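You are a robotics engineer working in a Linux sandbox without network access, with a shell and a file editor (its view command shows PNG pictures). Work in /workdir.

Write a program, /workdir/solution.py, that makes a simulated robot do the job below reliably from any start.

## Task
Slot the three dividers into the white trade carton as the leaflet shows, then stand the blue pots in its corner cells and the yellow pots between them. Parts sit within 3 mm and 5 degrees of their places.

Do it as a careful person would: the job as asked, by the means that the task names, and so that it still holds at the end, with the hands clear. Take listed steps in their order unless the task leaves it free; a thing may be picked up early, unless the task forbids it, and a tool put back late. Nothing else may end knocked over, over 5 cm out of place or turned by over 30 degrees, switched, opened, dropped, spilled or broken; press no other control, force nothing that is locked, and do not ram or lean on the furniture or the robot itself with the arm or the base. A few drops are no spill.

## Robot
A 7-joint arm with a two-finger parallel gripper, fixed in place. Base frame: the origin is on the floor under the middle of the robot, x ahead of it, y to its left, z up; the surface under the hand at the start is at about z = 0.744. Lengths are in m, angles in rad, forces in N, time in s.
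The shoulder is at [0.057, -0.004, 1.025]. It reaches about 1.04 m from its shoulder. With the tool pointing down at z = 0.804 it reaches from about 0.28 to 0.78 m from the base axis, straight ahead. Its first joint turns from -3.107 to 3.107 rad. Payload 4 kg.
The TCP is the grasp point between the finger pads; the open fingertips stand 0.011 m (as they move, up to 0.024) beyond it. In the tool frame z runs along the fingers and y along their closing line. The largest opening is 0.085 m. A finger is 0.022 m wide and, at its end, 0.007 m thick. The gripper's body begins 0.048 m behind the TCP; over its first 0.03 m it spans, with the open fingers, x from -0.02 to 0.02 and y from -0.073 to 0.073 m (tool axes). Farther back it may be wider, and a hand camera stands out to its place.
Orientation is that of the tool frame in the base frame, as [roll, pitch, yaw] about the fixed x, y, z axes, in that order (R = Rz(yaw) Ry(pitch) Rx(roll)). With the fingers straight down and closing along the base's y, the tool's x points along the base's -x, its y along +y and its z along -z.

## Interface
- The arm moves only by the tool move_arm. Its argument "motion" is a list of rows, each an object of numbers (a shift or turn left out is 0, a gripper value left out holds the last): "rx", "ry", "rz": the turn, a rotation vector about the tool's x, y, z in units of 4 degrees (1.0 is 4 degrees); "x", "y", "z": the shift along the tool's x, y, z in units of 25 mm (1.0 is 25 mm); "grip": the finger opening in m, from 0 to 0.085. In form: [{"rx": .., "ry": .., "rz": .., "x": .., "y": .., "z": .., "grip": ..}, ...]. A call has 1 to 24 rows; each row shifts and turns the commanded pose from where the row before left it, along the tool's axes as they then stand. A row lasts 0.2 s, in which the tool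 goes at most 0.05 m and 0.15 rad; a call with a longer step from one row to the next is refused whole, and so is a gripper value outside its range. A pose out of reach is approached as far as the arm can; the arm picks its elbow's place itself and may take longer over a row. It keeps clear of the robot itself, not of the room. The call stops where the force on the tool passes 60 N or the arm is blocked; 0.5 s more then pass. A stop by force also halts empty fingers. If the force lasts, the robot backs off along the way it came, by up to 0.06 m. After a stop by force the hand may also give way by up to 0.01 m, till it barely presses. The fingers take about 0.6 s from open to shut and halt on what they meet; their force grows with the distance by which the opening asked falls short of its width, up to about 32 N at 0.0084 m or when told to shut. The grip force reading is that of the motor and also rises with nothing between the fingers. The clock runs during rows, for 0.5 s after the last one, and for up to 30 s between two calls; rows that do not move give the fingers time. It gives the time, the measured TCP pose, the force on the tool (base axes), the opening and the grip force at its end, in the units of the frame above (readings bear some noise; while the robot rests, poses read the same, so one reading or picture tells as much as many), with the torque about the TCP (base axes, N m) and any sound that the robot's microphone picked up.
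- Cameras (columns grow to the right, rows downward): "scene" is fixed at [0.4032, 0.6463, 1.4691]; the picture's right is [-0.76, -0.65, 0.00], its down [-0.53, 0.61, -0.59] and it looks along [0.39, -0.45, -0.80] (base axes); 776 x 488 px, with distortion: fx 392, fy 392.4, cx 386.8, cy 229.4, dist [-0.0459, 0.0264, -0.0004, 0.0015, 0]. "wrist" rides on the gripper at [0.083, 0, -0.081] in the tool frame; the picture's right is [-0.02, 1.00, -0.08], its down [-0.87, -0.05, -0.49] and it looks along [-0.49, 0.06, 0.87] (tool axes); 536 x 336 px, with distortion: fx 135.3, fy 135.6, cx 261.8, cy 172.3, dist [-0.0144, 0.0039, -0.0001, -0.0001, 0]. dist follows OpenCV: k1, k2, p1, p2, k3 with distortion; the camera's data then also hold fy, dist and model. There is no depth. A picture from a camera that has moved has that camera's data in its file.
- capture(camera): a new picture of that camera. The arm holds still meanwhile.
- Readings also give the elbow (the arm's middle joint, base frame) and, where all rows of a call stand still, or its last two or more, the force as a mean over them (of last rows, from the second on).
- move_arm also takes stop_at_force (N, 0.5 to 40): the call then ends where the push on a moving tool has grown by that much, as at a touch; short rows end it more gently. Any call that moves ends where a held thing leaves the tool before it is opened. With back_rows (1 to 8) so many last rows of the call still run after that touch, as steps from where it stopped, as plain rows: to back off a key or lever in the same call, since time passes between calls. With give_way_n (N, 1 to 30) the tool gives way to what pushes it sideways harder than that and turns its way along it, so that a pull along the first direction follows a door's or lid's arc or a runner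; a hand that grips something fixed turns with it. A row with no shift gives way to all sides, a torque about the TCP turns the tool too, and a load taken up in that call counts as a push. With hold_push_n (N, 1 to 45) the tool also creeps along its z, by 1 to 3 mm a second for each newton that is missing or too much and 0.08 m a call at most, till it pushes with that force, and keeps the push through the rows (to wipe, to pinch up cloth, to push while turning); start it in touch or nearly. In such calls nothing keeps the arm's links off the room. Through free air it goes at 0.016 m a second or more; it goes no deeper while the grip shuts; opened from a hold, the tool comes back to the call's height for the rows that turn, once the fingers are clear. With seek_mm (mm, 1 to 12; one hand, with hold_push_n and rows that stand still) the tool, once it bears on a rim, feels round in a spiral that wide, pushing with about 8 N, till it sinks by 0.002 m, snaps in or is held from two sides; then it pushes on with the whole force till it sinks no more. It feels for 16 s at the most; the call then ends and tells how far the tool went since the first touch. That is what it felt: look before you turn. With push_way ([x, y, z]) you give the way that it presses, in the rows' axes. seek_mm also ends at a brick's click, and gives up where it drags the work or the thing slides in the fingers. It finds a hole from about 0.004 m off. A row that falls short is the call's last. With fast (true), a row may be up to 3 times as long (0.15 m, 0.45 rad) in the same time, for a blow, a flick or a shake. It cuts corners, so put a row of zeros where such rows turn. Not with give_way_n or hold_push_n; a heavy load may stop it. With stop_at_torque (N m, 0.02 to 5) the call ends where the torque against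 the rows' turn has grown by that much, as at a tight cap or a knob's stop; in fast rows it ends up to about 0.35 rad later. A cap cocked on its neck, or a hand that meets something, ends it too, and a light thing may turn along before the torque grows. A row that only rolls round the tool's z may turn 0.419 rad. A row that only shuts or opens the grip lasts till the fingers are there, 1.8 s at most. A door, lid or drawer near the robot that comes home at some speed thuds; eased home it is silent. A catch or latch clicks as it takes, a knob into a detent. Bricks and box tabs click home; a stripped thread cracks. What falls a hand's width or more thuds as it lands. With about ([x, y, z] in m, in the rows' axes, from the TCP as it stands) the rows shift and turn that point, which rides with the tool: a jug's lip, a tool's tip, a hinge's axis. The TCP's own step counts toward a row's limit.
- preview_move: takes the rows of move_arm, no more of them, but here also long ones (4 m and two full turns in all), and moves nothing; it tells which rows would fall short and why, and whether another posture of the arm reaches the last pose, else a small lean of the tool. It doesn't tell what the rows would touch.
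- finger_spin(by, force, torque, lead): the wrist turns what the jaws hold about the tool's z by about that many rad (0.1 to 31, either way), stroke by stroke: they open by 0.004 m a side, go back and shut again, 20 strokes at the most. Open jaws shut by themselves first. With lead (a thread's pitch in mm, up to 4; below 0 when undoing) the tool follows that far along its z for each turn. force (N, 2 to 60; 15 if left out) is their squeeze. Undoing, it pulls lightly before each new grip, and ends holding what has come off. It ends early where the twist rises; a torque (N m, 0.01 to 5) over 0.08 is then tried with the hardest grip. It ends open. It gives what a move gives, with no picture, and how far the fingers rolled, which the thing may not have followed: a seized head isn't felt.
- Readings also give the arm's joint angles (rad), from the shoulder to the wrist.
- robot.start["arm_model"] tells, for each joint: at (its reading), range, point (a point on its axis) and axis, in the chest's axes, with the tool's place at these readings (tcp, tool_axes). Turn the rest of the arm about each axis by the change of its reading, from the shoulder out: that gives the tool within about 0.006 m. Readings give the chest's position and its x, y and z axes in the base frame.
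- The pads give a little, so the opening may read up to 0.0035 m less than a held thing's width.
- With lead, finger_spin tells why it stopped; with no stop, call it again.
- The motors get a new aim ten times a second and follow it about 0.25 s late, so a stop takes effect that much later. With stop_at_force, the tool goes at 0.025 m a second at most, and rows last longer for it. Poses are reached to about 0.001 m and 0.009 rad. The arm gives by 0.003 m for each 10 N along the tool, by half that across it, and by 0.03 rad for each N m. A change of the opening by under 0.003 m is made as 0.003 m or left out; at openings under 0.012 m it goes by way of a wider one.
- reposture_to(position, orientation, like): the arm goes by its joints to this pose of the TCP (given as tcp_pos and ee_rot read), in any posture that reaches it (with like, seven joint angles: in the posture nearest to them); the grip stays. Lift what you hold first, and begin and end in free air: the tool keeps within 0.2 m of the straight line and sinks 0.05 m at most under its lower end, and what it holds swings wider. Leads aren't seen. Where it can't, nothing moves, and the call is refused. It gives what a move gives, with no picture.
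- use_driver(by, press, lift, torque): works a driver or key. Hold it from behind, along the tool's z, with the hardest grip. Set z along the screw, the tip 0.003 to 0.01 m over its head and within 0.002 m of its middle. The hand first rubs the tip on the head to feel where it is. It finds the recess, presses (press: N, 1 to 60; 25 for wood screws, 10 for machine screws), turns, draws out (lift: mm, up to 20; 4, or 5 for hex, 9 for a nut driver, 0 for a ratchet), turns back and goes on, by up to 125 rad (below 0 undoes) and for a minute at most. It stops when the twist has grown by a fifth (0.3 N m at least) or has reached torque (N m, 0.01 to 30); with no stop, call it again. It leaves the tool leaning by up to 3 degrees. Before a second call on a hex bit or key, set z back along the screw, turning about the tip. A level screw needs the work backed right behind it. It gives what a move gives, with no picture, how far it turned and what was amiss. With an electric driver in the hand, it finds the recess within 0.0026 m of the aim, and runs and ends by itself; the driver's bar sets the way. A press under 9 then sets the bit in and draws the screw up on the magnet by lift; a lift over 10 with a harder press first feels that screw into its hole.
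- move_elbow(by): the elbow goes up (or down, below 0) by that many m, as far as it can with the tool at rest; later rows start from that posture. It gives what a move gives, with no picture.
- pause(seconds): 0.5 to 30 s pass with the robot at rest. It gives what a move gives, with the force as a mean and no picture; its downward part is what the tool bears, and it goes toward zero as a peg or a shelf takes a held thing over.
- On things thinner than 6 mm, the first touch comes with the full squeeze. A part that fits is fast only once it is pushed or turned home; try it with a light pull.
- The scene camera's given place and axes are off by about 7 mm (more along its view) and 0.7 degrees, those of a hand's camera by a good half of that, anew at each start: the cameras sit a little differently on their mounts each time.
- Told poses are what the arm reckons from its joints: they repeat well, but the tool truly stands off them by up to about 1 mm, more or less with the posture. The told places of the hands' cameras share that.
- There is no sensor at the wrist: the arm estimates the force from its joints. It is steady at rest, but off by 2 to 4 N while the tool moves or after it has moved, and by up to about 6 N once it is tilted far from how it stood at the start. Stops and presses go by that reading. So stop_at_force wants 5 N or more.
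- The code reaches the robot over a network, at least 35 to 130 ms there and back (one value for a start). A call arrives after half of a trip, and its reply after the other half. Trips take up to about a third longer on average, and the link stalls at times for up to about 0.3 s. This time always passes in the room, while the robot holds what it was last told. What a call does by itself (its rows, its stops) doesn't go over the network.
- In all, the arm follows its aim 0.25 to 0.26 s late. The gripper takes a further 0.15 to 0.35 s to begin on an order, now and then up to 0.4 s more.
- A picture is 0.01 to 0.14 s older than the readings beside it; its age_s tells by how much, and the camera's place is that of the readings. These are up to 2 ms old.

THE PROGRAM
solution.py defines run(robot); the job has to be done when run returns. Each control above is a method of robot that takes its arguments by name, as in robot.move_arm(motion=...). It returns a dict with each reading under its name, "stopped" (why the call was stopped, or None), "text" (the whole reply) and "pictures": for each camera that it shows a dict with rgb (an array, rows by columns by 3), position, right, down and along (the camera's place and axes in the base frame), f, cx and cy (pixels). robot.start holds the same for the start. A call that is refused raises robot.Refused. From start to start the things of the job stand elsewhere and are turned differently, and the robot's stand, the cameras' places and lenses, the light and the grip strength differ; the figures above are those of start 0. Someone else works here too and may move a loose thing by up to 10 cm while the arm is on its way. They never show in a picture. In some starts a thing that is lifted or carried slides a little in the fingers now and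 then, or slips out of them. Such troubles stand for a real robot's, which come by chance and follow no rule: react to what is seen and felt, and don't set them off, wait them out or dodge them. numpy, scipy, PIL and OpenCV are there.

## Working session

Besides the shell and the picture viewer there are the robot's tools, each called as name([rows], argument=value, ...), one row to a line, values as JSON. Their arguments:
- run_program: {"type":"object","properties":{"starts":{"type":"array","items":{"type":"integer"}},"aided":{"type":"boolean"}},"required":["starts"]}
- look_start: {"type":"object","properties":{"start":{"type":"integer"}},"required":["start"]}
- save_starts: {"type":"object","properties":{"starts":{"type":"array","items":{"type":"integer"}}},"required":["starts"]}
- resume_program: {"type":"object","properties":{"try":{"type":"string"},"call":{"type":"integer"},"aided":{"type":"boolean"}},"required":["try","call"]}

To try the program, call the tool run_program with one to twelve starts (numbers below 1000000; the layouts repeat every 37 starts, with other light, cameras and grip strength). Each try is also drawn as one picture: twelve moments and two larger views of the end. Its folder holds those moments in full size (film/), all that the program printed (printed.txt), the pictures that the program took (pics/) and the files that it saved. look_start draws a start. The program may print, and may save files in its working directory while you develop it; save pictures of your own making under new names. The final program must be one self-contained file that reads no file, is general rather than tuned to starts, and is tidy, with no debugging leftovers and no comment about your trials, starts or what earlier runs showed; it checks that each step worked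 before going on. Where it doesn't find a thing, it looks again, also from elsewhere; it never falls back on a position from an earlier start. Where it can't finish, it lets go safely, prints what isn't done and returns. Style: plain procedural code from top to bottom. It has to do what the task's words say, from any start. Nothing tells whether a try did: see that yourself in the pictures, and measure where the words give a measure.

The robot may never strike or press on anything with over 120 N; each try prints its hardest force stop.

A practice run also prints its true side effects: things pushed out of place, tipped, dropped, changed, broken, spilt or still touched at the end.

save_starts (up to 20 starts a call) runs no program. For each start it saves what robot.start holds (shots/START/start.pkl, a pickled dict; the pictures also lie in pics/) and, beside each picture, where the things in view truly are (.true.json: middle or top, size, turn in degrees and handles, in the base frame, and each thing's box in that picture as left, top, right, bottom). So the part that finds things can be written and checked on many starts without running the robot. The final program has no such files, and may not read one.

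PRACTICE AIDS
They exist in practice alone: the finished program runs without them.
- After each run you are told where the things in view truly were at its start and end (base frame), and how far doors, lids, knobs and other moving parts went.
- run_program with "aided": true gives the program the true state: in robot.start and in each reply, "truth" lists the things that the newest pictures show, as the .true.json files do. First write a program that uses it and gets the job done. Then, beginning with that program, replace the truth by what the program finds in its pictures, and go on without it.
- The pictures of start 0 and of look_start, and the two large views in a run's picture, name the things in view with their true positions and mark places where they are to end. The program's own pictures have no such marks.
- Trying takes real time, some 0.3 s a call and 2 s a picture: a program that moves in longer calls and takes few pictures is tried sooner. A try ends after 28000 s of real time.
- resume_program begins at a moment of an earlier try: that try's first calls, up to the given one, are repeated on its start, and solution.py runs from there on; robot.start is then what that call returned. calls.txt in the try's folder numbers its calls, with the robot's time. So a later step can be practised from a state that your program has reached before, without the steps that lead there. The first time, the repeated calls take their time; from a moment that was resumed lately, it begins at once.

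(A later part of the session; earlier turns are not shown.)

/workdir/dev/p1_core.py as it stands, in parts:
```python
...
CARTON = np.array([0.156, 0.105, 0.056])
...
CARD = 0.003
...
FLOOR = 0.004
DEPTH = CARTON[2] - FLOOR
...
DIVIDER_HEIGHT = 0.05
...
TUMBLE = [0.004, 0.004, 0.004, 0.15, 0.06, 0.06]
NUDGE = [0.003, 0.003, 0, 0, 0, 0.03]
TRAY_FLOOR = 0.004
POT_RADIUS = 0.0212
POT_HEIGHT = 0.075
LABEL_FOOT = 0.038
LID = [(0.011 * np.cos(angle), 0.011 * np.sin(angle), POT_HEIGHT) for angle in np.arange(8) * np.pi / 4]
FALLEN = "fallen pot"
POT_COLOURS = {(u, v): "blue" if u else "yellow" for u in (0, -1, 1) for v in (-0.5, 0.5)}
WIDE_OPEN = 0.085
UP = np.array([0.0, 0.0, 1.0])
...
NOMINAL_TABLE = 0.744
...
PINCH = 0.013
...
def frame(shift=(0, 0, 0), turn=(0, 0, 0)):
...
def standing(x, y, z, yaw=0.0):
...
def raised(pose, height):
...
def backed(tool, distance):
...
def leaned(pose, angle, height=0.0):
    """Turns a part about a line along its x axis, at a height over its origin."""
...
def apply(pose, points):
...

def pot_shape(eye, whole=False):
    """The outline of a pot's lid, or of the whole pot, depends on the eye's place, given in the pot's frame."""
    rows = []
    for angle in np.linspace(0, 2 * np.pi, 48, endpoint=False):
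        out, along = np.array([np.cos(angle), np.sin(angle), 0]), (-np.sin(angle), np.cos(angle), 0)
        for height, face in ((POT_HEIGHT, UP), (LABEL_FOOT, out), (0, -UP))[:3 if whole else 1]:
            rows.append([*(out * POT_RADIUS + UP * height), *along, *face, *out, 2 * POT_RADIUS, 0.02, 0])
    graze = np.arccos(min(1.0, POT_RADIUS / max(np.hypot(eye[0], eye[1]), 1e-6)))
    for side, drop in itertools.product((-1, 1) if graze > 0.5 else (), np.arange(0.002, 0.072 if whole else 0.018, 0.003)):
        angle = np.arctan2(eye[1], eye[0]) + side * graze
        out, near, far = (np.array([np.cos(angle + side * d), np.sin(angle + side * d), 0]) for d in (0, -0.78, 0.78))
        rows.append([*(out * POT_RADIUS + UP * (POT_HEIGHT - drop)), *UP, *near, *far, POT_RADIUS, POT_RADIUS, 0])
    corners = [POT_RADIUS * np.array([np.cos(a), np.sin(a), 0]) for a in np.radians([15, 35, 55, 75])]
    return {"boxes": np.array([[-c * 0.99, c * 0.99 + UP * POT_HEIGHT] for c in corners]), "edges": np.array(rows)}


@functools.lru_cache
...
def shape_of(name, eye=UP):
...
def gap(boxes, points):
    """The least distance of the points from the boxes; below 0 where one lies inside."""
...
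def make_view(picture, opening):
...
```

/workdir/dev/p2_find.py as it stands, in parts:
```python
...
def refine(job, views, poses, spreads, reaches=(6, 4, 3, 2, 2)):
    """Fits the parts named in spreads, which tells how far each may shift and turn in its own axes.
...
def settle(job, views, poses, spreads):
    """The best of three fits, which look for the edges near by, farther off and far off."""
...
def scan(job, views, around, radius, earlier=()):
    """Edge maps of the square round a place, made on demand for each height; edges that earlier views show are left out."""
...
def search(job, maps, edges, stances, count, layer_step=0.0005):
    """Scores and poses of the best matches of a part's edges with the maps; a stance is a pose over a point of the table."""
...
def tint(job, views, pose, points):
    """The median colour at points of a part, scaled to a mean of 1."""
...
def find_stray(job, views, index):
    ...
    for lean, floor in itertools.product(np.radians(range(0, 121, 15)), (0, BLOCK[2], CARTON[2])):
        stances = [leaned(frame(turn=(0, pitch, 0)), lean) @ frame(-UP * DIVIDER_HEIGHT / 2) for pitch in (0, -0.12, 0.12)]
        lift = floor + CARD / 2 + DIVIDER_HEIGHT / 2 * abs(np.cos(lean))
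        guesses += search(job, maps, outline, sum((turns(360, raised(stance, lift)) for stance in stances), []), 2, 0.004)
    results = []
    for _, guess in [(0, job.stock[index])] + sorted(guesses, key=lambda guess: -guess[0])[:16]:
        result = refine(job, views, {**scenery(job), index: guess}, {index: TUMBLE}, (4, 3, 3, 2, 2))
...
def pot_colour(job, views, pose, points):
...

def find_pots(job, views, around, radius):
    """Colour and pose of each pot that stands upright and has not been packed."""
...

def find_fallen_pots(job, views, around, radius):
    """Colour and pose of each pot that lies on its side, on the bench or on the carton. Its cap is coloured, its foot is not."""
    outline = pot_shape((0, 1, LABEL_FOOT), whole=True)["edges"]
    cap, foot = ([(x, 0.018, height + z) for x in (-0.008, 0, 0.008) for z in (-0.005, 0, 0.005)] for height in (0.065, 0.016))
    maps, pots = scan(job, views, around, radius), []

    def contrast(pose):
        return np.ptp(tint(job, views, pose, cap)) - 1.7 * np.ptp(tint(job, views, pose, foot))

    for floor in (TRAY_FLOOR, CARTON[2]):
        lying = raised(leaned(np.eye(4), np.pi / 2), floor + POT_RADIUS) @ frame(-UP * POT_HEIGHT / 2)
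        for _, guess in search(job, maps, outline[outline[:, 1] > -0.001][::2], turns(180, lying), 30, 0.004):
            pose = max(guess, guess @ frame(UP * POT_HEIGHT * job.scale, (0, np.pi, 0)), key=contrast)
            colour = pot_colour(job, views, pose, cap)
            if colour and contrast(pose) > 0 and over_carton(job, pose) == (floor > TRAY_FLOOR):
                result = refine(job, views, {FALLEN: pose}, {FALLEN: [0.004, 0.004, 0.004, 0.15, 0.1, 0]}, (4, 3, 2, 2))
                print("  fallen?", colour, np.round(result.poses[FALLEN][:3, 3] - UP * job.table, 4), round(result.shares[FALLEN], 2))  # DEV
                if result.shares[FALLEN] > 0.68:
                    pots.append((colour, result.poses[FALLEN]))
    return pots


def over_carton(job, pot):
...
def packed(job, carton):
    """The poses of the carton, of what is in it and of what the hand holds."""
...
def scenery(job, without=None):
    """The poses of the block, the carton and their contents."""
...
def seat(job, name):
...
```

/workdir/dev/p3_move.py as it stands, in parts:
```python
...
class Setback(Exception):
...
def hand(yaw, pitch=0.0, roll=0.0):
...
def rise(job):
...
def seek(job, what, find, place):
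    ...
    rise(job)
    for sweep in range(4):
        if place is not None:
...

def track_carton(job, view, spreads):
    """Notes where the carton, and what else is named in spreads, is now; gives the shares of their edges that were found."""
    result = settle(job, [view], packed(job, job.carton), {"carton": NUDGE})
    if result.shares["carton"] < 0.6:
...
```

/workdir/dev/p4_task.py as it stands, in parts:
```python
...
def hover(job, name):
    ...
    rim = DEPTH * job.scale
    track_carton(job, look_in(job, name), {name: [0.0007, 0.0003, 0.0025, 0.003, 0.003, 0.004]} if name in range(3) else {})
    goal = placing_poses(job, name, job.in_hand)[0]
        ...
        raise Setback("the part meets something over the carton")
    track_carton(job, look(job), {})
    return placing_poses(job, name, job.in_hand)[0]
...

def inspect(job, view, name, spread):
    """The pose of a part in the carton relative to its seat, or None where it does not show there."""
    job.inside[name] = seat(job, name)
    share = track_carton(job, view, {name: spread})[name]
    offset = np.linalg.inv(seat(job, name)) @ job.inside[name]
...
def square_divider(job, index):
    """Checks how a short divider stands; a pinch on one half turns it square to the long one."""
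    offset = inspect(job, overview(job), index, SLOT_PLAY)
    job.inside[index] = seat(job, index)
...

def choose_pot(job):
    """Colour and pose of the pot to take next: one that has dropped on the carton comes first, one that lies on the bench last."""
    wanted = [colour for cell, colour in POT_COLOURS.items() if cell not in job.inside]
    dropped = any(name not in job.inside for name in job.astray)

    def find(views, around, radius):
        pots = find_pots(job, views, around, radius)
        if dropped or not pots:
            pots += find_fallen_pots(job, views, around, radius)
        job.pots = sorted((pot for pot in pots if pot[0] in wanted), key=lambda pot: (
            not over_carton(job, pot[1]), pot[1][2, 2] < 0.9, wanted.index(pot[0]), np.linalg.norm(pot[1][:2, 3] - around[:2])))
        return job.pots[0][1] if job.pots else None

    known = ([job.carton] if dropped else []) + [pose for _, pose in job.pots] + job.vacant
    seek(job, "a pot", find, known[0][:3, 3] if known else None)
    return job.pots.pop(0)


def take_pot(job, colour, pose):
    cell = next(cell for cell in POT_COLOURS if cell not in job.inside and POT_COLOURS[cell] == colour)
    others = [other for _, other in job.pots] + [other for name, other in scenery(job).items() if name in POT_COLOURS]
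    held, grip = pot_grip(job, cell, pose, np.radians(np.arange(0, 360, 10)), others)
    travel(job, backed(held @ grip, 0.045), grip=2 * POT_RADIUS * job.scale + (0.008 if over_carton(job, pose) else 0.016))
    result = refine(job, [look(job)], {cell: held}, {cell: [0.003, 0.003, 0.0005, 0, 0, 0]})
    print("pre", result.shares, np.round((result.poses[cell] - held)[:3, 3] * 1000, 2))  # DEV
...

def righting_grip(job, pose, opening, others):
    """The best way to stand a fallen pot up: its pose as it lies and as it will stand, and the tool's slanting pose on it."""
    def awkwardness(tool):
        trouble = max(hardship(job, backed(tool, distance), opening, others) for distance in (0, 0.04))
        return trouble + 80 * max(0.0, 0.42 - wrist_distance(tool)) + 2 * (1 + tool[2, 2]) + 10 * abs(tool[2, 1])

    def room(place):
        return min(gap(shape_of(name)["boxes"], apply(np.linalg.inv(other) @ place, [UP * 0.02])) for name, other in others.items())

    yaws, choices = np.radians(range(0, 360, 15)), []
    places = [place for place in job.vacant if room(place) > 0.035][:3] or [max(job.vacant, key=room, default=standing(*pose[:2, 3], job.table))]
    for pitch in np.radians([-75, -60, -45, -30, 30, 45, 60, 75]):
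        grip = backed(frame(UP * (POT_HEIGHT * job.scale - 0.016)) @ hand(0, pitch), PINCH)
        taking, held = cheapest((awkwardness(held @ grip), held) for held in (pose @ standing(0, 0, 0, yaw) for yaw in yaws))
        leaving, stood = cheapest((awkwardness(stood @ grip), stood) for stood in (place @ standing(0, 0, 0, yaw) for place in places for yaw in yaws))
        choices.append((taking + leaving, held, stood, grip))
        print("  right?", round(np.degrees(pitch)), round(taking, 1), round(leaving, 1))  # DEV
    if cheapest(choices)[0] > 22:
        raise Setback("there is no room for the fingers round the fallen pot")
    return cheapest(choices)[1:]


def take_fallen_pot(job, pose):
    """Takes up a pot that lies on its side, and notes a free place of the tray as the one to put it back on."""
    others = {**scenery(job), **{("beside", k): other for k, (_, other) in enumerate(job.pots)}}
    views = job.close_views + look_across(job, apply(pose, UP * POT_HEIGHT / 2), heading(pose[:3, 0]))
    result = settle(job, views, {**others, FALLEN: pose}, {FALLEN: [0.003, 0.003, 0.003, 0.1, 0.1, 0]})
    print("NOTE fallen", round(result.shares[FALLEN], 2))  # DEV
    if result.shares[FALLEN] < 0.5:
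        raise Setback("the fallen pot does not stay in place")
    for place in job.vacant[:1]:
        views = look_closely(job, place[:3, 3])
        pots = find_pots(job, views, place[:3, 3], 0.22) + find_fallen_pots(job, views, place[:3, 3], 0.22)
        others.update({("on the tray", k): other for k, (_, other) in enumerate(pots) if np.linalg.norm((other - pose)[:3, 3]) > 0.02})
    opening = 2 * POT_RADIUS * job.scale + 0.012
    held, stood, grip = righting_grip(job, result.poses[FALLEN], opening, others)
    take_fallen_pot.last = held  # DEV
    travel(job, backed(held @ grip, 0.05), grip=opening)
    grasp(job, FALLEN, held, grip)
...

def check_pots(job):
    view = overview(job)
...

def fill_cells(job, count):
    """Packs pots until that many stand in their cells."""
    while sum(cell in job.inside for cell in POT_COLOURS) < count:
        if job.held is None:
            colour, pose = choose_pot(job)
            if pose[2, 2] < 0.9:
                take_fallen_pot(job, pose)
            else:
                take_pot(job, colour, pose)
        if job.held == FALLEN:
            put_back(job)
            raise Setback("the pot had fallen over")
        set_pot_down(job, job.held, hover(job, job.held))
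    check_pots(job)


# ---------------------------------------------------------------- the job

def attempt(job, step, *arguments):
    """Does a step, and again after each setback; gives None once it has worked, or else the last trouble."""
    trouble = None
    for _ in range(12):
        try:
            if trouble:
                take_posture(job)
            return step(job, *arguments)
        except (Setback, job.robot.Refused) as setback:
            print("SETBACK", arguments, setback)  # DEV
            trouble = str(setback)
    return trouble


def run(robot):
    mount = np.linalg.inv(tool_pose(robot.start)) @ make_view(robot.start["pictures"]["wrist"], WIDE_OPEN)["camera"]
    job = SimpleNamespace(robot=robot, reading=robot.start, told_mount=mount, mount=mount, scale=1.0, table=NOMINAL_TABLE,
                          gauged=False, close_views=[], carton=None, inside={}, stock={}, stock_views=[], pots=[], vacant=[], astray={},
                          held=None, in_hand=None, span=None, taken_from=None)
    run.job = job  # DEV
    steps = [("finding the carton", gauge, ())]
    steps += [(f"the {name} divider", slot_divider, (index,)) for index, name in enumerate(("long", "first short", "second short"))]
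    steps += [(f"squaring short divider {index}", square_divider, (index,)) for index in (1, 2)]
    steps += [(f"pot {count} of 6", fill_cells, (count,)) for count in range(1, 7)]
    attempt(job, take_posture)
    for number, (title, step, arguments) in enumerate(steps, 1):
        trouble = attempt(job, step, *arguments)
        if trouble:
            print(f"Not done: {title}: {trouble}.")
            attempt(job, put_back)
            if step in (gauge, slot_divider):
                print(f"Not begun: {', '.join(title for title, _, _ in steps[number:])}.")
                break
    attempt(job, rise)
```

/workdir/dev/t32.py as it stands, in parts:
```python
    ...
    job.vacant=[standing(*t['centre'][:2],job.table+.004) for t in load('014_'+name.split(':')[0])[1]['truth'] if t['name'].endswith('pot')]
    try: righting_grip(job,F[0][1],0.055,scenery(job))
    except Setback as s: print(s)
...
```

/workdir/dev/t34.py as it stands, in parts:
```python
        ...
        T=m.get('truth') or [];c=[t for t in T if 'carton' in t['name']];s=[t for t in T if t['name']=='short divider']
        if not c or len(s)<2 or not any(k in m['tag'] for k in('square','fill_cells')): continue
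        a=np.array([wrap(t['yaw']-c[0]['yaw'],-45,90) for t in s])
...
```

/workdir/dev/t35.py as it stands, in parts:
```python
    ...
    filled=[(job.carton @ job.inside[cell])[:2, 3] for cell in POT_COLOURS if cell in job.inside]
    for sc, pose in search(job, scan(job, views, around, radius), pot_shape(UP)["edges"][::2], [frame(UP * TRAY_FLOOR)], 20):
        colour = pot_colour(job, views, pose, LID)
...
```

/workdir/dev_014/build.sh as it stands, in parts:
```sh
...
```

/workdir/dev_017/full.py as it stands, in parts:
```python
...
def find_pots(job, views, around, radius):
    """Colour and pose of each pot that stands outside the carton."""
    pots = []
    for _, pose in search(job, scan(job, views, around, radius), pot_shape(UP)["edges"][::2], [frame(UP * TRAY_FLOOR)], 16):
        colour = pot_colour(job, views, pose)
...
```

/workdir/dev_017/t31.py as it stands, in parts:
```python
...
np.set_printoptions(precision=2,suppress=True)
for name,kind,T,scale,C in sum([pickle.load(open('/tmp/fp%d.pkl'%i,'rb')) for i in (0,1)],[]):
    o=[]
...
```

```bash
cd /workdir; cat > dev/t38.py <<'E'
from lib import *
import re
R=[]
for d in sorted(sum([glob.glob('runs/%s_*/log.pkl'%r) for r in sys.argv[1:]],[])):
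    L=load(d[5:-8]);e=None
    for l in open(d[:-7]+'printed.txt'):
        m=re.match(r'\[\d+\] pic (\d+)',l)
        if m: e=L[int(m[1])]
        m=re.match(r'inspect (\(.*?\)) \[(.*?)\] \S+ (\S+)',l)
        if m and float(m[3])>0.4:
            cell=eval(m[1]);off=np.array([float(x) for x in m[2].split()][:2])
            c=[t for t in e['truth'] if 'carton' in t['name']][0];s=c['size'][0]/.156
            C=standing(*c['centre'],np.radians(c['yaw']))
            if C[:3,0]@e['job']['carton'][:3,0]<0: C=C@standing(0,0,0,np.pi)
            t=min((apply(np.linalg.inv(C),t['centre'])[:2]*1000-np.array(cell)*51*s for t in e['truth'] if t['name'].endswith('pot')),key=np.linalg.norm)
            if np.linalg.norm(t)<6: R.append([*off,*t,float(m[3])])
R=np.array(R);E=np.linalg.norm(R[:,:2]-R[:,2:4],axis=1);T=np.linalg.norm(R[:,2:4],axis=1);M=np.linalg.norm(R[:,:2],axis=1)
print(len(R),'err',np.percentile(E,[50,90,98,100]),'true',np.percentile(T,[50,90,98,100]),'meas',np.percentile(M,[50,90,98,100]),'share',np.percentile(R[:,4],[0,2,10,50]))
print([(round(t,1),round(m,1)) for t,m in zip(T.tolist(),M.tolist()) if t>2.3 or m>2.2])
print(c)
E
python dev/t38.py 012 018
```

```text
256 err [0.88 1.47 1.91 2.3 ] true [1.04 1.94 2.52 3.61] meas [1.01 1.86 2.32 4.03] share [0.43 0.52 0.6  0.77]
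[(2.3, 2.3), (2.5, 3.6), (2.5, 1.8), (2.5, 1.7), (2.5, 1.9), (1.3, 2.3), (1.9, 2.3), (0.6, 2.3), (3.2, 2.8), (3.6, 4.0), (2.1, 2.5), (1.5, 2.2)]
{'name': 'white trade carton', 'centre': [0.604, -0.094, 0.776], 'size': [0.15, 0.101, 0.054], 'yaw': -88.0, 'tilt': 0, 'foot_top_z': [0.75, 0.803]}
```

```bash
cd /workdir/dev; python - <<'E'
from ed import *
func(1,'pot_shape','''
def pot_shape(eye, whole=False):
    """The outline of a pot's lid, or of the whole pot, depends on the eye's place, given in the pot's frame."""
    rows, radius = [], BODY_RADIUS if whole else POT_RADIUS
    for angle in np.linspace(0, 2 * np.pi, 48, endpoint=False):
        out, along = np.array([np.cos(angle), np.sin(angle), 0]), (-np.sin(angle), np.cos(angle), 0)
        for height, face in ((POT_HEIGHT, UP), (LABEL_FOOT, out), (0, -UP))[:3 if whole else 1]:
            rows.append([*(out * radius + UP * height), *along, *face, *out, 2 * radius, 0.02, 0])
    graze = np.arccos(min(1.0, radius / max(np.hypot(eye[0], eye[1]), 1e-6)))
    for side, drop in itertools.product((-1, 1) if graze > 0.5 else (), np.arange(0.002, 0.072 if whole else 0.018, 0.003)):
        angle = np.arctan2(eye[1], eye[0]) + side * graze
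        out, near, far = (np.array([np.cos(angle + side * d), np.sin(angle + side * d), 0]) for d in (0, -0.78, 0.78))
        rows.append([*(out * radius + UP * (POT_HEIGHT - drop)), *UP, *near, *far, radius, radius, 0])
    corners = [POT_RADIUS * np.array([np.cos(a), np.sin(a), 0]) * radius / POT_RADIUS for a in np.radians([15, 35, 55, 75])]
    return {"boxes": np.array([[-c * 0.99, c * 0.99 + UP * POT_HEIGHT] for c in corners]), "edges": np.array(rows)}
'''.replace("POT_RADIUS * np.array([np.cos(a), np.sin(a), 0]) * radius / POT_RADIUS","radius * np.array([np.cos(a), np.sin(a), 0])"))
sub(1,"POT_RADIUS = 0.0212\n","POT_RADIUS = 0.0212\nBODY_RADIUS = 0.0205\n")
sub(1,"LABEL_FOOT = 0.038","LABEL_FOOT = 0.037")
sub(1,"NUDGE = [0.003, 0.003, 0, 0, 0, 0.03]\n","NUDGE = [0.003, 0.003, 0, 0, 0, 0.03]\nSLIDE = [0.003, 0.003, 0.0005, 0, 0, 0]\n")
func(2,'find_pots','''
def find_pots(job, views, around, radius, floor=TRAY_FLOOR):
    """Colour and pose of each pot that stands upright at that height and has not been packed."""
    filled, pots = [(job.carton @ job.inside[cell])[:3, 3] for cell in POT_COLOURS if cell in job.inside], []
    for _, guess in search(job, scan(job, views, around, radius), pot_shape(UP)["edges"][::2], [frame(UP * floor)], 20):
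        colour = pot_colour(job, views, guess, LID)
        if colour and all(np.linalg.norm(guess[:3, 3] - place) > 0.035 for place in filled):
            lid = refine(job, views, {"pot": guess}, {"pot": [0.004, 0.004, 0.001, 0, 0, 0]}, (4, 3, 2))
            pose = lid.poses["pot"]
            # The body tells a pot from the lids that are printed on the leaflet.
            body = refine(job, views, {WHOLE_POT: pose}, {WHOLE_POT: [0] * 6}, (2,))
            print("  pot?", colour, np.round(pose[:3, 3] - UP * job.table, 4), round(lid.shares["pot"] + body.shares[WHOLE_POT], 2))  # DEV
            if lid.shares["pot"] + body.shares[WHOLE_POT] > 1.22 and abs(pose[2, 3] - guess[2, 3]) < 0.008:
                pots.append((colour, pose))
    return pots
''')
sub(2,'''    for floor in (TRAY_FLOOR, CARTON[2]):
        lying = raised(leaned(np.eye(4), np.pi / 2), floor + POT_RADIUS) @ frame(-UP * POT_HEIGHT / 2)
        for _, guess in search(job, maps, outline[outline[:, 1] > -0.001][::2], turns(180, lying), 30, 0.004):
''','''    for floor, leans in ((TRAY_FLOOR, [90]), (DEPTH, [65, 90, 115])):
        stances = [raised(leaned(np.eye(4), lean), floor + POT_RADIUS) @ frame(-UP * POT_HEIGHT / 2) for lean in np.radians(leans)]
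        for _, guess in search(job, maps, outline[outline[:, 1] > -0.001][::2], turns(180, stances), 30, 0.004):
''')
func(2,'turns','''
def turns(degrees, stances=(np.eye(4),)):
    return [standing(0, 0, 0, yaw) @ stance for stance in stances for yaw in np.radians(np.arange(0, degrees, 4))]
''')
sub(2,'''        stances = [leaned(frame(turn=(0, pitch, 0)), lean) @ frame(-UP * DIVIDER_HEIGHT / 2) for pitch in (0, -0.12, 0.12)]
        lift = floor + CARD / 2 + DIVIDER_HEIGHT / 2 * abs(np.cos(lean))
        guesses += search(job, maps, outline, sum((turns(360, raised(stance, lift)) for stance in stances), []), 2, 0.004)
''','''        lift = floor + CARD / 2 + DIVIDER_HEIGHT / 2 * abs(np.cos(lean))
        stances = [leaned(frame(UP * lift, (0, pitch, 0)), lean) @ frame(-UP * DIVIDER_HEIGHT / 2) for pitch in (0, -0.12, 0.12)]
        guesses += search(job, maps, outline, turns(360, stances), 2, 0.004)
''')
sub(1,'FALLEN = "fallen pot"','WHOLE_POT = "whole pot"')
for n in (1,2,4): sub(n,'FALLEN','WHOLE_POT',0)
sub(3,"def track_carton(job, view, spreads):","def track_carton(job, views, spreads):")
sub(3,"settle(job, [view], packed","settle(job, views, packed",0)
sub(3,"for sweep in range(4):","for sweep in range(5):")
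sub(4,"track_carton(job, look_in(job, name),","track_carton(job, [look_in(job, name)],")
sub(4,"track_carton(job, look(job), {})","track_carton(job, [look(job)], {})",0)
sub(4,"def inspect(job, view, name, spread):","def inspect(job, views, name, spread):")
sub(4,"track_carton(job, view, {name: spread})","track_carton(job, views, {name: spread})")
sub(4,"inspect(job, overview(job),","inspect(job, [overview(job)],",0)
sub(4,"{cell: [0.003, 0.003, 0.0005, 0, 0, 0]}","{cell: SLIDE}")
func(4,'choose_pot','''
def choose_pot(job):
    """Colour and pose of the pot to take next: one that has dropped on the carton comes first, one that lies on the bench last."""
    wanted = [colour for cell, colour in POT_COLOURS.items() if cell not in job.inside]

    def find(views, around, radius):
        pots = find_pots(job, views, around, radius)
        if job.trouble or not pots:
            pots += find_fallen_pots(job, views, around, radius)
            for floor in (FLOOR + DIVIDER_HEIGHT, FLOOR + POT_HEIGHT):
                pots += find_pots(job, views, job.carton[:3, 3], 0.08, floor * job.scale)
        job.pots = sorted((pot for pot in pots if pot[0] in wanted), key=lambda pot: (
            not over_carton(job, pot[1]), pot[1][2, 2] < 0.99, wanted.index(pot[0]), np.linalg.norm(pot[1][:2, 3] - around[:2])))
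        return job.pots[0][1] if job.pots else None

    known = ([job.carton] if job.trouble else []) + [pose for _, pose in job.pots] + job.vacant
    seek(job, "a pot", find, known[0][:3, 3] if known else None)
    return job.pots.pop(0)
''')
sub(4,'''    cell = next(cell for cell in POT_COLOURS if cell not in job.inside and POT_COLOURS[cell] == colour)
''','''    """Takes up a standing pot for the next cell of its colour, unless it has dropped into such a cell."""
    cells = [cell for cell in POT_COLOURS if cell not in job.inside and POT_COLOURS[cell] == colour]
    for cell in cells:
        if np.linalg.norm((job.carton @ seat(job, cell) - pose)[:3, 3]) < 0.01:
            job.inside[cell] = seat(job, cell)
            return
    cell = cells[0]
''')
func(4,'righting_grip','''
def righting_grip(job, pose, opening, others):
    """A fallen pot's pose as it is taken and as it is set down on the tray, and the tool's slanting pose on it.

    Where no grip stands it up at once, it is first laid down across the arm's bearing.
    """
    def awkwardness(tool):
        if tool[2, 2] > -0.2 or abs(tool[2, 1]) > 0.4:
            return np.inf
        trouble = max(hardship(job, backed(tool, distance), opening, others) for distance in (0, 0.04))
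        return trouble + 300 * max(0.0, 0.41 - wrist_distance(tool)) + 2 * (1 + tool[2, 2]) + 10 * abs(tool[2, 1])

    def best_turn(stances, grip, step):
        turned = [stance @ standing(0, 0, 0, yaw) for stance in stances for yaw in np.radians(range(90, 450, step))]
        return cheapest([(np.inf, None)] + [(awkwardness(stance @ grip), stance) for stance in turned])

    def roomy(stances):
        axis = np.outer((0.01, 0.04, 0.065), UP)
        return [stance for stance in stances if all(
            gap(shape_of(name)["boxes"], apply(np.linalg.inv(other) @ stance, axis)) > 0.03 for name, other in others.items())][:3]

    places = job.vacant or [standing(*pose[:2, 3], job.table)]
    lying = [leaned(standing(*raised(place, POT_RADIUS)[:3, 3], bearing(place[:3, 3]) + yaw), np.pi / 2) @ frame(-UP * POT_HEIGHT / 2)
             for place in places for yaw in (0, np.pi)]
    choices = [(20, None)]
    for pitch, side, depth in itertools.product(range(30, 121, 15), (-1, 1), (0.016, 0.038, 0.058)):
        grip = backed(frame(UP * (POT_HEIGHT * job.scale - depth)) @ hand(0, side * np.radians(pitch)), PINCH)
        taking, held = best_turn([pose], grip, 15)
        for cost, stances, step in ((taking + 60 * depth, places, 20), (taking + 60 * depth + 8, lying, 180)):
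            if cost < cheapest(choices)[0]:
                leaving, left = best_turn(roomy(stances), grip, step)
                choices.append((cost + leaving, (held, left, grip)))
                if cheapest(choices)[0] == cost + leaving: righting_grip.last = (side * pitch, depth, step, round(float(taking), 1), round(float(leaving), 1))  # DEV
    if not cheapest(choices)[1]:
        raise Setback("there is no room for the fingers round the fallen pot")
    print("NOTE right", righting_grip.last)  # DEV
    return cheapest(choices)[1]
''')
func(4,'take_fallen_pot','''
def right_pot(job, pose):
    """Takes up a pot that lies on its side and stands it on a place of the tray that has become free."""
    middle = apply(pose, UP * POT_HEIGHT / 2)
    others = {**scenery(job), **{("beside", k): other for k, (_, other) in enumerate(job.pots)}}
    views = job.close_views + (look_closely(job, middle, 4) if over_carton(job, pose) else look_across(job, middle, bearing(middle) + np.pi / 2))
    result = settle(job, views, {**others, WHOLE_POT: pose}, {WHOLE_POT: [0.003, 0.003, 0.003, 0.1, 0.1, 0]})
    print("NOTE fallen", round(result.shares[WHOLE_POT], 2)); right_pot.check(job, result.poses[WHOLE_POT]) if hasattr(right_pot, "check") else 0  # DEV
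    if result.shares[WHOLE_POT] < 0.5:
        raise Setback("the fallen pot does not stay in place")
    for place in job.vacant[:1]:
        views = look_closely(job, place[:3, 3])
        pots = find_pots(job, views, place[:3, 3], 0.22) + find_fallen_pots(job, views, place[:3, 3], 0.22)
        others.update({("on the tray", k): other for k, (_, other) in enumerate(pots) if np.linalg.norm((other - pose)[:3, 3]) > 0.02})
    opening = 2 * POT_RADIUS * job.scale + 0.012
    held, left, grip = righting_grip(job, result.poses[WHOLE_POT], opening, others)
    travel(job, backed(held @ grip, 0.05), grip=opening)
    grasp(job, WHOLE_POT, held, grip)
    job.taken_from = left
    take_posture(job)
    put_back(job)
''')
func(4,'check_pots','')
func(4,'fill_cells','''
def fill_cells(job, count):
    """Packs pots until that many stand in their cells."""
    put_back(job)
    while sum(cell in job.inside for cell in POT_COLOURS) < count:
        colour, pose = choose_pot(job)
        if pose[2, 2] < 0.99:
            right_pot(job, pose)
            raise Setback("a pot has fallen over")
        take_pot(job, colour, pose)
        if job.held is not None:
            set_pot_down(job, job.held, hover(job, job.held))
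    views = [overview(job)]
    for cell in [cell for cell in POT_COLOURS if cell in job.inside]:
        place = job.carton @ seat(job, cell)
        if pot_colour(job, views, place, LID) != POT_COLOURS[cell] and inspect(job, views, cell, SLIDE) is None:
            del job.inside[cell]
            raise Setback("a pot is not in its cell")


def centre_pots(job):
    put_back(job)
    rise(job)
    views = [look_at(job, job.carton[:3, 3], twist, 0.19) for twist in (-30, -210)]
    offsets = {cell: inspect(job, views, cell, SLIDE) for cell in POT_COLOURS}
    if any(offset is None for offset in offsets.values()):
        raise Setback("a pot does not stand properly in its cell")
    off_middle = [cell for cell, offset in offsets.items() if np.linalg.norm(offset[:2, 3]) > 0.0022]
    for cell in off_middle:
        centre_pot(job, cell)
    if off_middle:
        raise Setback("a pot is off the middle of its cell")
''')
func(4,'attempt','''
def attempt(job, step, *arguments):
    """Does a step, and again after each setback; gives None once it has worked, or else the last trouble."""
    job.trouble = None
    for _ in range(12):
        try:
            if job.trouble:
                take_posture(job)
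            return step(job, *arguments)
        except (Setback, job.robot.Refused) as setback:
            print("SETBACK", arguments or (9,), setback)  # DEV
            job.trouble = str(setback)
    return job.trouble
''')
func(4,'run','''
def run(robot):
    mount = np.linalg.inv(tool_pose(robot.start)) @ make_view(robot.start["pictures"]["wrist"], WIDE_OPEN)["camera"]
    job = SimpleNamespace(robot=robot, reading=robot.start, trouble=None,
                          told_mount=mount, mount=mount, scale=1.0, table=NOMINAL_TABLE, gauged=False, close_views=[],
                          carton=None, inside={}, stock={}, stock_views=[], pots=[], vacant=[], astray={},
                          held=None, in_hand=None, span=None, taken_from=None)
    run.job = job  # DEV
    steps = [("finding the carton", gauge, ())]
    steps += [(f"the {name} divider", slot_divider, (index,)) for index, name in enumerate(("long", "first short", "second short"))]
    steps += [(f"squaring short divider {index}", square_divider, (index,)) for index in (1, 2)]
    steps += [(f"pot {count} of 6", fill_cells, (count,)) for count in range(1, 7)]
    steps += [("centring the pots", centre_pots, ())]
    attempt(job, take_posture)
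    for number, (title, step, arguments) in enumerate(steps, 1):
        trouble = attempt(job, step, *arguments)
        if trouble:
            print(f"Not done: {title}: {trouble}.")
            attempt(job, put_back)
            if step not in (square_divider, centre_pots):
                print(f"Not begun: {', '.join(title for title, _, _ in steps[number:])}.")
                break
    attempt(job, take_posture)
''')
E
cat > x4.py <<'E'
# injected pot drops
_take_pot = take_pot; _takes = []
def take_pot(job, colour, pose):
    _take_pot(job, colour, pose)
    if job.held is None: return
    _takes.append(1)
    rng = np.random.default_rng(int(job.robot.start['pictures']['wrist']['f'] * 1000) + len(_takes))
    if len(_takes) not in (1, 4, 6): return
    cell = job.held; rise(job); here = tool_pose(job.reading)
    way = (job.carton - here)[:3, 3] * [1, 1, 0]
    if len(_takes) == 4: here = reachable(frame(way * rng.uniform(0.4, 1.0)) @ here); move(job, here)
    way /= np.linalg.norm(way); lateral = rng.choice([0.04, 0.1]); job.held = None
    move(job, reachable(frame(way * lateral) @ here), step=lateral / 5, grip=0.05)
    set_grip(job, 0); job.held = cell; check_hold(job)
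def _check(job, p):
    c = apply(p, UP * 0.0375 * job.scale)
    print('NOTE err', np.round(1000 * min((c - t['centre'] for t in LOG[-1]['truth'] if t['name'].endswith('pot')), key=np.linalg.norm), 1))
right_pot.check = _check
_attempt = attempt
def attempt(job, step, *a):
    seen = []
    def limited(job, *a):
        seen.append(job.trouble)
        if len(seen) > 5 and len(set(seen[-5:])) == 1: raise RuntimeError('stuck')
        return step(job, *a)
    return _attempt(job, limited, *a)
E
./build.sh dev/x4.py; cd ..; sed -i 's/FALLEN/WHOLE_POT/g' dev/t3[0-9].py; python dev/t32.py | grep -v "fallen?"; python - <<'E' | awk '!/\?/ || $NF>0.6'
import sys;sys.path.insert(0,'dev')
from lib import *
import time
for d,n in (('018_start23',378),('018_start11',247),('018_start15',303),('018_start9',470),('018_start11',785),('018_start13',470)):
    L=load(d)[:-1];i=next(i for i,e in enumerate(L) if e['n']>n and e['tag'].endswith('look_closely/look_at') and L[i+1]['tag']==e['tag'])
    job=jobof(L[i]);views=[viewof(e) for e in L[i:i+2]];around=apply(views[1]['tool'],job.mount[:3,3]+0.22*np.array([-.2,0,.98]))
    print(d,L[i]['n']);t0=time.time();F=find_fallen_pots(job,views,around,0.16)
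    for floor in (.054,.079): print(len(find_pots(job,views,job.carton[:3,3],.08,floor*job.scale)),end=' ')
    print(time.time()-t0)
    for c,p in F:
        try: righting_grip(job,p,0.055,scenery(job))
        except Setback as s: print(s)
        print(time.time()-t0)
E
```

```text
start12:48 1 5.160644054412842
NOTE right (60, 0.016, 20, 0.3, 1.0)
6.052062749862671
start31:56 1 5.571567058563232
NOTE right (-45, 0.016, 20, 0.6, 0.6)
6.480850696563721
start32:80 2 5.420956134796143
NOTE right (-45, 0.016, 20, 0.6, 0.6)
6.366652011871338
start35:58 1 5.28326416015625
NOTE right (-75, 0.016, 180, 0.1, 0.1)
5.82242226600647
018_start23 385
  pot? yellow [0.62 0.25 0.05] 0.78
0   pot? blue [0.58 0.21 0.08] 0.63
  pot? yellow [0.6  0.25 0.08] 0.67
0 5.6097002029418945
018_start11 262
  pot? yellow [0.52 0.21 0.06] 0.69
0   pot? blue [0.55 0.18 0.08] 1.75
1 7.6096885204315186
018_start15 308
  pot? yellow [0.63 0.19 0.06] 0.67
  pot? yellow [0.67 0.19 0.06] 0.68
  pot? blue [0.59 0.19 0.06] 0.78
0   pot? yellow [0.72 0.19 0.08] 0.7
0 5.773751974105835
018_start9 472
  fallen? blue [ 0.54 -0.14  0.02] 0.9
  pot? blue [ 0.63 -0.12  0.05] 0.69
  pot? blue [ 0.59 -0.12  0.05] 0.73
  pot? yellow [ 0.63 -0.08  0.05] 0.68
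  pot? yellow [ 0.59 -0.08  0.05] 0.64
0   pot? blue [ 0.59 -0.11  0.07] 0.77
  pot? yellow [ 0.55 -0.12  0.08] 0.61
0 6.294354200363159
NOTE right (-90, 0.016, 180, 0.0, 0.0)
8.761210441589355
018_start11 793
  fallen? blue [0.64 0.06 0.02] 0.9
  pot? blue [0.58 0.13 0.05] 0.86
0 6.532754898071289
NOTE right (90, 0.058, 180, 0.0, 0.0)
8.496469259262085
018_start13 471
  fallen? blue [ 0.69 -0.03  0.03] 0.69
  pot? blue [0.63 0.31 0.05] 0.64
  pot? yellow [0.64 0.28 0.05] 0.64
  pot? blue [0.63 0.22 0.05] 0.66
0 5.312785387039185
NOTE right (90, 0.016, 180, 0.0, 0.0)
6.631741762161255
```

```bash
cd /workdir; python - <<'E'
import sys;sys.path.insert(0,'dev')
from lib import *
L=load('018_start23')[:-1]
I=[i for i,e in enumerate(L) if e['n']>290 and e['tag'].endswith('look_closely/look_at') and L[i+1]['tag']==e['tag'] and L[i-1]['tag']!=e['tag']]
for i in I[:8]:
    job=jobof(L[i]);views=[viewof(e) for e in L[i:i+2]];around=apply(views[1]['tool'],job.mount[:3,3]+0.22*np.array([-.2,0,.98]))
    T=[t for t in L[i]['truth'] if t['name'].endswith('pot') and t['centre'][2]>0.79]
    print(L[i]['n'],np.round(around,2),[(t['centre'],t['tilt']) for t in T])
    if T and T[0]['tilt']>5 and np.linalg.norm(around[:2]-T[0]['centre'][:2])<.15:
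        outline = pot_shape((0, 1, LABEL_FOOT), whole=True)["edges"]
        cap, foot = ([(x, 0.018, height + z) for x in (-0.008, 0, 0.008) for z in (-0.005, 0, 0.005)] for height in (0.065, 0.016))
        stances = [raised(leaned(np.eye(4), lean), DEPTH + POT_RADIUS) @ frame(-UP * POT_HEIGHT / 2) for lean in np.radians([65,90,115])]
        for k,(sc,g) in enumerate(search(job, scan(job,views,around,.16), outline[outline[:, 1] > -0.001][::2], turns(180, stances), 30, 0.004)):
            d=apply(g,UP*.0375)-T[0]['centre']
            if np.linalg.norm(d)<.03: print(k,sc,d*1000,np.degrees(np.arccos(g[2,2])),tint(job,views,g,cap),tint(job,views,g,foot))
E
```

```text
301 [0.61 0.24 0.79] []
326 [0.61 0.24 0.79] [([0.582, 0.182, 0.805], 56)]
2 62.387096 [0.95 2.45 3.79] 115.0 [1.05 0.96 0.99] [0.49 0.94 1.57]
20 42.870968 [-27.05  -9.55   3.79] 65.0 [0.49 0.94 1.57] [1.24 0.92 0.84]
337 [ 0.62 -0.01  0.79] [([0.582, 0.182, 0.805], 56)]
365 [0.7  0.   0.79] [([0.579, 0.18, 0.807], 42)]
385 [0.61 0.23 0.79] [([0.579, 0.18, 0.807], 42)]
4 57.48387 [ 9.24 24.14  1.79] 65.0 [0.94 0.96 1.1 ] [1.49 1.12 0.39]
8 53.112904 [-2.76 -3.86  1.79] 115.0 [1.04 0.96 1.  ] [0.48 0.94 1.58]
396 [ 0.71 -0.07  0.79] [([0.579, 0.18, 0.807], 42)]
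490 [0.6  0.23 0.79] [([0.579, 0.181, 0.805], 61)]
2 63.33871 [0.84 2.9  3.79] 115.0 [1.04 0.96 0.99] [0.51 0.94 1.56]
21 42.064518 [-27.16  -9.1    3.79] 65.0 [0.48 0.94 1.58] [1.25 0.92 0.84]
501 [ 0.7  -0.07  0.79] [([0.579, 0.181, 0.805], 61)]
```

```bash
cd /workdir/dev; python - <<'E'
from ed import *
sub(2,"[65, 90, 115]","[55, 90, 125]")
sub(2,"refine(job, views, {WHOLE_POT: pose}, {WHOLE_POT: [0.004, 0.004, 0.004, 0.15, 0.1, 0]}, (4, 3, 2, 2))","refine(job, views, {**packed(job, job.carton), WHOLE_POT: pose}, {WHOLE_POT: TUMBLE}, (4, 3, 2, 2))")
sub(4,"{WHOLE_POT: [0.003, 0.003, 0.003, 0.1, 0.1, 0]}","{WHOLE_POT: TUMBLE}")
E
./build.sh dev/x4.py; cd ..;python - <<'E' | awk '!/\?/ || $NF>0.55'
import sys;sys.path.insert(0,'dev')
from lib import *
import time
for d,n in (('018_start23',320),('018_start23',378),('018_start23',485),('018_start11',247),('018_start15',303),('018_start9',335),('018_start11',785),('018_start13',470),('018_start34',310),('018_start14',304),('018_start6',348)):
    L=load(d)[:-1];i=next(i for i,e in enumerate(L) if e['n']>n and e['tag'].endswith('look_closely/look_at') and L[i+1]['tag']==e['tag'])
    job=jobof(L[i]);views=[viewof(e) for e in L[i:i+2]];around=apply(views[1]['tool'],job.mount[:3,3]+0.22*np.array([-.2,0,.98]))
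    print(d,L[i]['n'],[(t['centre'],t['tilt']) for t in L[i]['truth'] if t['name'].endswith('pot') and t['tilt']>5]);t0=time.time();F=find_fallen_pots(job,views,around,0.16)
    for c,p in F:
        try: righting_grip(job,p,0.055,scenery(job))
        except Setback as s: print(s)
E
```

```text
018_start23 326 [([0.582, 0.182, 0.805], 56)]
  fallen? yellow [0.57 0.3  0.08] 0.6
  fallen? blue [0.61 0.19 0.05] 0.78
NOTE right (45, 0.016, 20, 3.6, 0.6)
018_start23 385 [([0.579, 0.18, 0.807], 42), ([0.644, -0.02, 0.762], 89)]
018_start23 490 [([0.579, 0.181, 0.805], 61), ([0.644, -0.02, 0.762], 89)]
  fallen? blue [0.61 0.2  0.08] 0.57
018_start11 262 []
018_start15 308 [([0.749, 0.162, 0.755], 89)]
018_start9 339 [([0.504, -0.144, 0.77], 89), ([0.584, -0.311, 0.774], 89), ([0.531, -0.262, 0.774], 89)]
  fallen? yellow [ 0.57 -0.27  0.02] 0.94
  fallen? blue [ 0.54 -0.14  0.02] 0.92
  fallen? blue [ 0.51 -0.14  0.02] 0.84
  fallen? yellow [ 0.63 -0.03  0.08] 0.59
NOTE right (-90, 0.016, 180, 0.0, 0.0)
NOTE right (-90, 0.016, 180, 0.0, 0.0)
NOTE right (90, 0.058, 180, 0.0, 0.0)
018_start11 793 [([0.6, 0.069, 0.755], 89)]
  fallen? blue [0.64 0.06 0.02] 0.89
  fallen? blue [ 0.77 -0.11  0.02] 0.58
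NOTE right (90, 0.058, 180, 0.0, 0.0)
018_start13 471 [([0.719, -0.015, 0.762], 102), ([0.702, 0.073, 0.762], 103)]
  fallen? yellow [0.67 0.07 0.02] 0.59
  fallen? blue [ 0.69 -0.03  0.03] 0.71
NOTE right (90, 0.016, 180, 0.0, 0.0)
018_start34 317 [([0.393, 0.229, 0.766], 90), ([0.452, 0.143, 0.77], 89)]
  fallen? blue [0.41 0.2  0.03] 0.84
  fallen? yellow [0.51 0.39 0.07] 0.78
NOTE right (-45, 0.016, 20, 0.7, 0.6)
NOTE right (60, 0.058, 20, 1.7, 1.0)
018_start14 311 []
018_start6 355 [([0.379, 0.348, 0.015], 89), ([0.627, 0.136, 0.759], 89), ([0.088, 0.162, 0.066], 90)]
  fallen? yellow [0.72 0.45 0.02] 0.61
  fallen? yellow [0.61 0.43 0.07] 0.57
```

```bash
cd /workdir/dev; python - <<'E'
from ed import *
func(2,'find_fallen_pots','''
def find_fallen_pots(job, views, around, radius):
    """Colour and pose of each pot that lies on its side, on the bench or on the carton. Its cap has a lid's tint, its foot has not."""
    outline = pot_shape((0, 1, LABEL_FOOT), whole=True)["edges"]
    cap, foot = ([(x, 0.018, height + z) for x in (-0.008, 0, 0.008) for z in (-0.005, 0, 0.005)] for height in (0.065, 0.016))
    maps, pots = scan(job, views, around, radius), []

    def tinted(pose, lid):
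        return np.linalg.norm(tint(job, views, pose, cap) - lid) < 0.35 * np.linalg.norm(tint(job, views, pose, foot) - lid)

    for floor, leans in ((TRAY_FLOOR, [90]), (DEPTH, [55, 90, 125])):
        stances = [raised(leaned(np.eye(4), lean), floor + POT_RADIUS) @ frame(-UP * POT_HEIGHT / 2) for lean in np.radians(leans)]
        for _, guess in search(job, maps, outline[outline[:, 1] > -0.001][::2], turns(180, stances), 30, 0.004):
            for pose, colour in itertools.product((guess, guess @ frame(UP * POT_HEIGHT * job.scale, (0, np.pi, 0))), job.tints):
                if over_carton(job, pose) == (floor > TRAY_FLOOR) and tinted(pose, job.tints[colour]):
                    result = refine(job, views, {**packed(job, job.carton), WHOLE_POT: pose}, {WHOLE_POT: TUMBLE}, (4, 3, 2, 2))
                    print("  fallen?", colour, np.round(apply(result.poses[WHOLE_POT], UP * .0375) - UP * job.table, 4), round(result.counts[WHOLE_POT]), round(result.shares[WHOLE_POT], 2))  # DEV
                    if result.shares[WHOLE_POT] > 0.62:
                        pots.append((colour, result.poses[WHOLE_POT]))
    return pots
''')
sub(2,'''                pots.append((colour, pose))
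''','''                pots.append((colour, pose))
                job.tints[colour] = tint(job, views, pose, LID)
''')
sub(4,"pots=[], vacant=[],","pots=[], tints={}, vacant=[],")
E
./build.sh dev/x4.py; cd ..; cat > dev/t39.py <<'E'
from t35 import *
import t28,io,contextlib
def allcases(part):
    for name,E,kind in cases(('018',),part):
        if E[0]['n']>170: yield name,E,kind
    for name,E,kind in t28.cases():
        if int(name[5:].split(':')[0])%2==part: yield name,E,kind
tints={};R=[]
for name,E,kind in allcases(int(sys.argv[1])):
    job=jobof(E[0]);views=[viewof(e) for e in E];T=list({tuple(t['centre']):t for e in E for t in e['truth'] if t['name'].endswith('pot')}.values())
    job.tints=tints.setdefault(name.split(':')[0],{})
    if name[0]=='s': job.inside={}
    around,radius=((0.55,0.15),0.55) if kind=='survey' else (apply(views[1]['tool'],job.mount[:3,3]+0.22*np.array([-.2,0,.98])),0.16)
    with contextlib.redirect_stdout(io.StringIO()) as f:
        if len(job.tints)<2 or kind=='close': find_pots(job,views,around,radius)
        find_fallen_pots(job,views,around,radius)
    C=[(np.array(l.split('[')[1].split(']')[0].split(),float)+UP*job.table,*map(float,l.split()[-2:])) for l in f.getvalue().split('\n') if 'fallen?' in l]
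    R.append((name,kind,around,T,C,job.table))
pickle.dump(R,open('/tmp/fp%s.pkl'%sys.argv[1],'wb'))
E
python dev/t39.py 0 & python dev/t39.py 1; wait
cat > dev/t40.py <<'E'
from lib import *
A={'close':[],'survey':[]};F=[]
for name,kind,around,T,C,table in sum([pickle.load(open('/tmp/fp%d.pkl'%i,'rb')) for i in (0,1)],[]):
    for t in T:
        if t['tilt']>20 and t['centre'][2]>.7 and (kind=='survey' or np.linalg.norm(np.subtract(t['centre'][:2],around[:2]))<.06):
            A[kind].append(max([s for p,n,s in C if np.linalg.norm(p-t['centre'])<.015],default=0))
    for p,n,s in C:
        d,t=min(((np.linalg.norm(p-t['centre']),t) for t in T),key=lambda a:a[0])
        if s>0.56 and (d>.015 or t['tilt']<20): F.append((s,name,kind[0],int(n),'d%d'%(d*1000),'t%d'%t['tilt'],'z%d'%((p[2]-table)*1000)))
for k in A: print(k,sorted(A[k]))
for f in sorted(F)[::-1][:22]: print(*f)
E
python dev/t40.py
```

```text
Still running in the background as job /tmp/bash_jobs.1000/17723e04e707 (pid 14731).
```

```bash
ps aux | grep t39 | head -3; ls -la /tmp/fp*.pkl; cat /tmp/bash_jobs.1000/17723e04e707/std*|tail; free -m
```

```text
agent    15068  0.0  0.0   4320  2648 ?        S    17:46   0:00 grep t39
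-rw-r--r-- 1 agent agent 121543 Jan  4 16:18 /tmp/fp0.pkl
-rw-r--r-- 1 agent agent  94165 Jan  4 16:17 /tmp/fp1.pkl
               total        used        free      shared  buff/cache   available
Mem:            3984         980        2632          13         611        3003
Swap:              0           0           0
```

```bash
kill -- -$(cat /tmp/bash_jobs.1000/17723e04e707/pid); cd /workdir/dev; python - <<'E'
from ed import *
sub(2,"    maps, pots = scan(job, views, around, radius), []\n","    pots = []\n")
sub(2,"    for floor, leans in ((TRAY_FLOOR, [90]), (DEPTH, [55, 90, 125])):","    for floor, leans, area in ((TRAY_FLOOR, [90], (around, radius)), (DEPTH, [55, 90, 125], (job.carton[:3, 3], 0.08))):")
sub(2,"search(job, maps, outline[outline[:, 1] > -0.001][::2], turns(180, stances), 30, 0.004)","search(job, scan(job, views, *area), outline[outline[:, 1] > -0.001][::2], turns(180, stances), 30, 0.004)")
E
./build.sh dev/x4.py; cd ..; python dev/t39.py 0 & python dev/t39.py 1; wait
cat > dev/t40.py <<'E'
from lib import *
A={'close':[],'survey':[]};F=[]
for name,kind,around,T,C,table in sum([pickle.load(open('/tmp/fp%d.pkl'%i,'rb')) for i in (0,1)],[]):
    for t in T:
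        if t['tilt']>20 and t['centre'][2]>.7 and (kind=='survey' or np.linalg.norm(np.subtract(t['centre'][:2],around[:2]))<.06):
            A[kind].append(max([s for p,n,s in C if np.linalg.norm(p-t['centre'])<.015],default=0))
    for p,n,s in C:
        d,t=min(((np.linalg.norm(p-t['centre']),t) for t in T),key=lambda a:a[0])
        if s>0.56 and (d>.015 or t['tilt']<20): F.append((s,name,kind[0],int(n),'d%d'%(d*1000),'t%d'%t['tilt'],'z%d'%((p[2]-table)*1000)))
for k in A: print(k,sorted(A[k]))
for f in sorted(F)[::-1][:22]: print(*f)
E
python dev/t40.py
```

```text
Still running in the background as job /tmp/bash_jobs.1000/37150ce48f92 (pid 15088).
```

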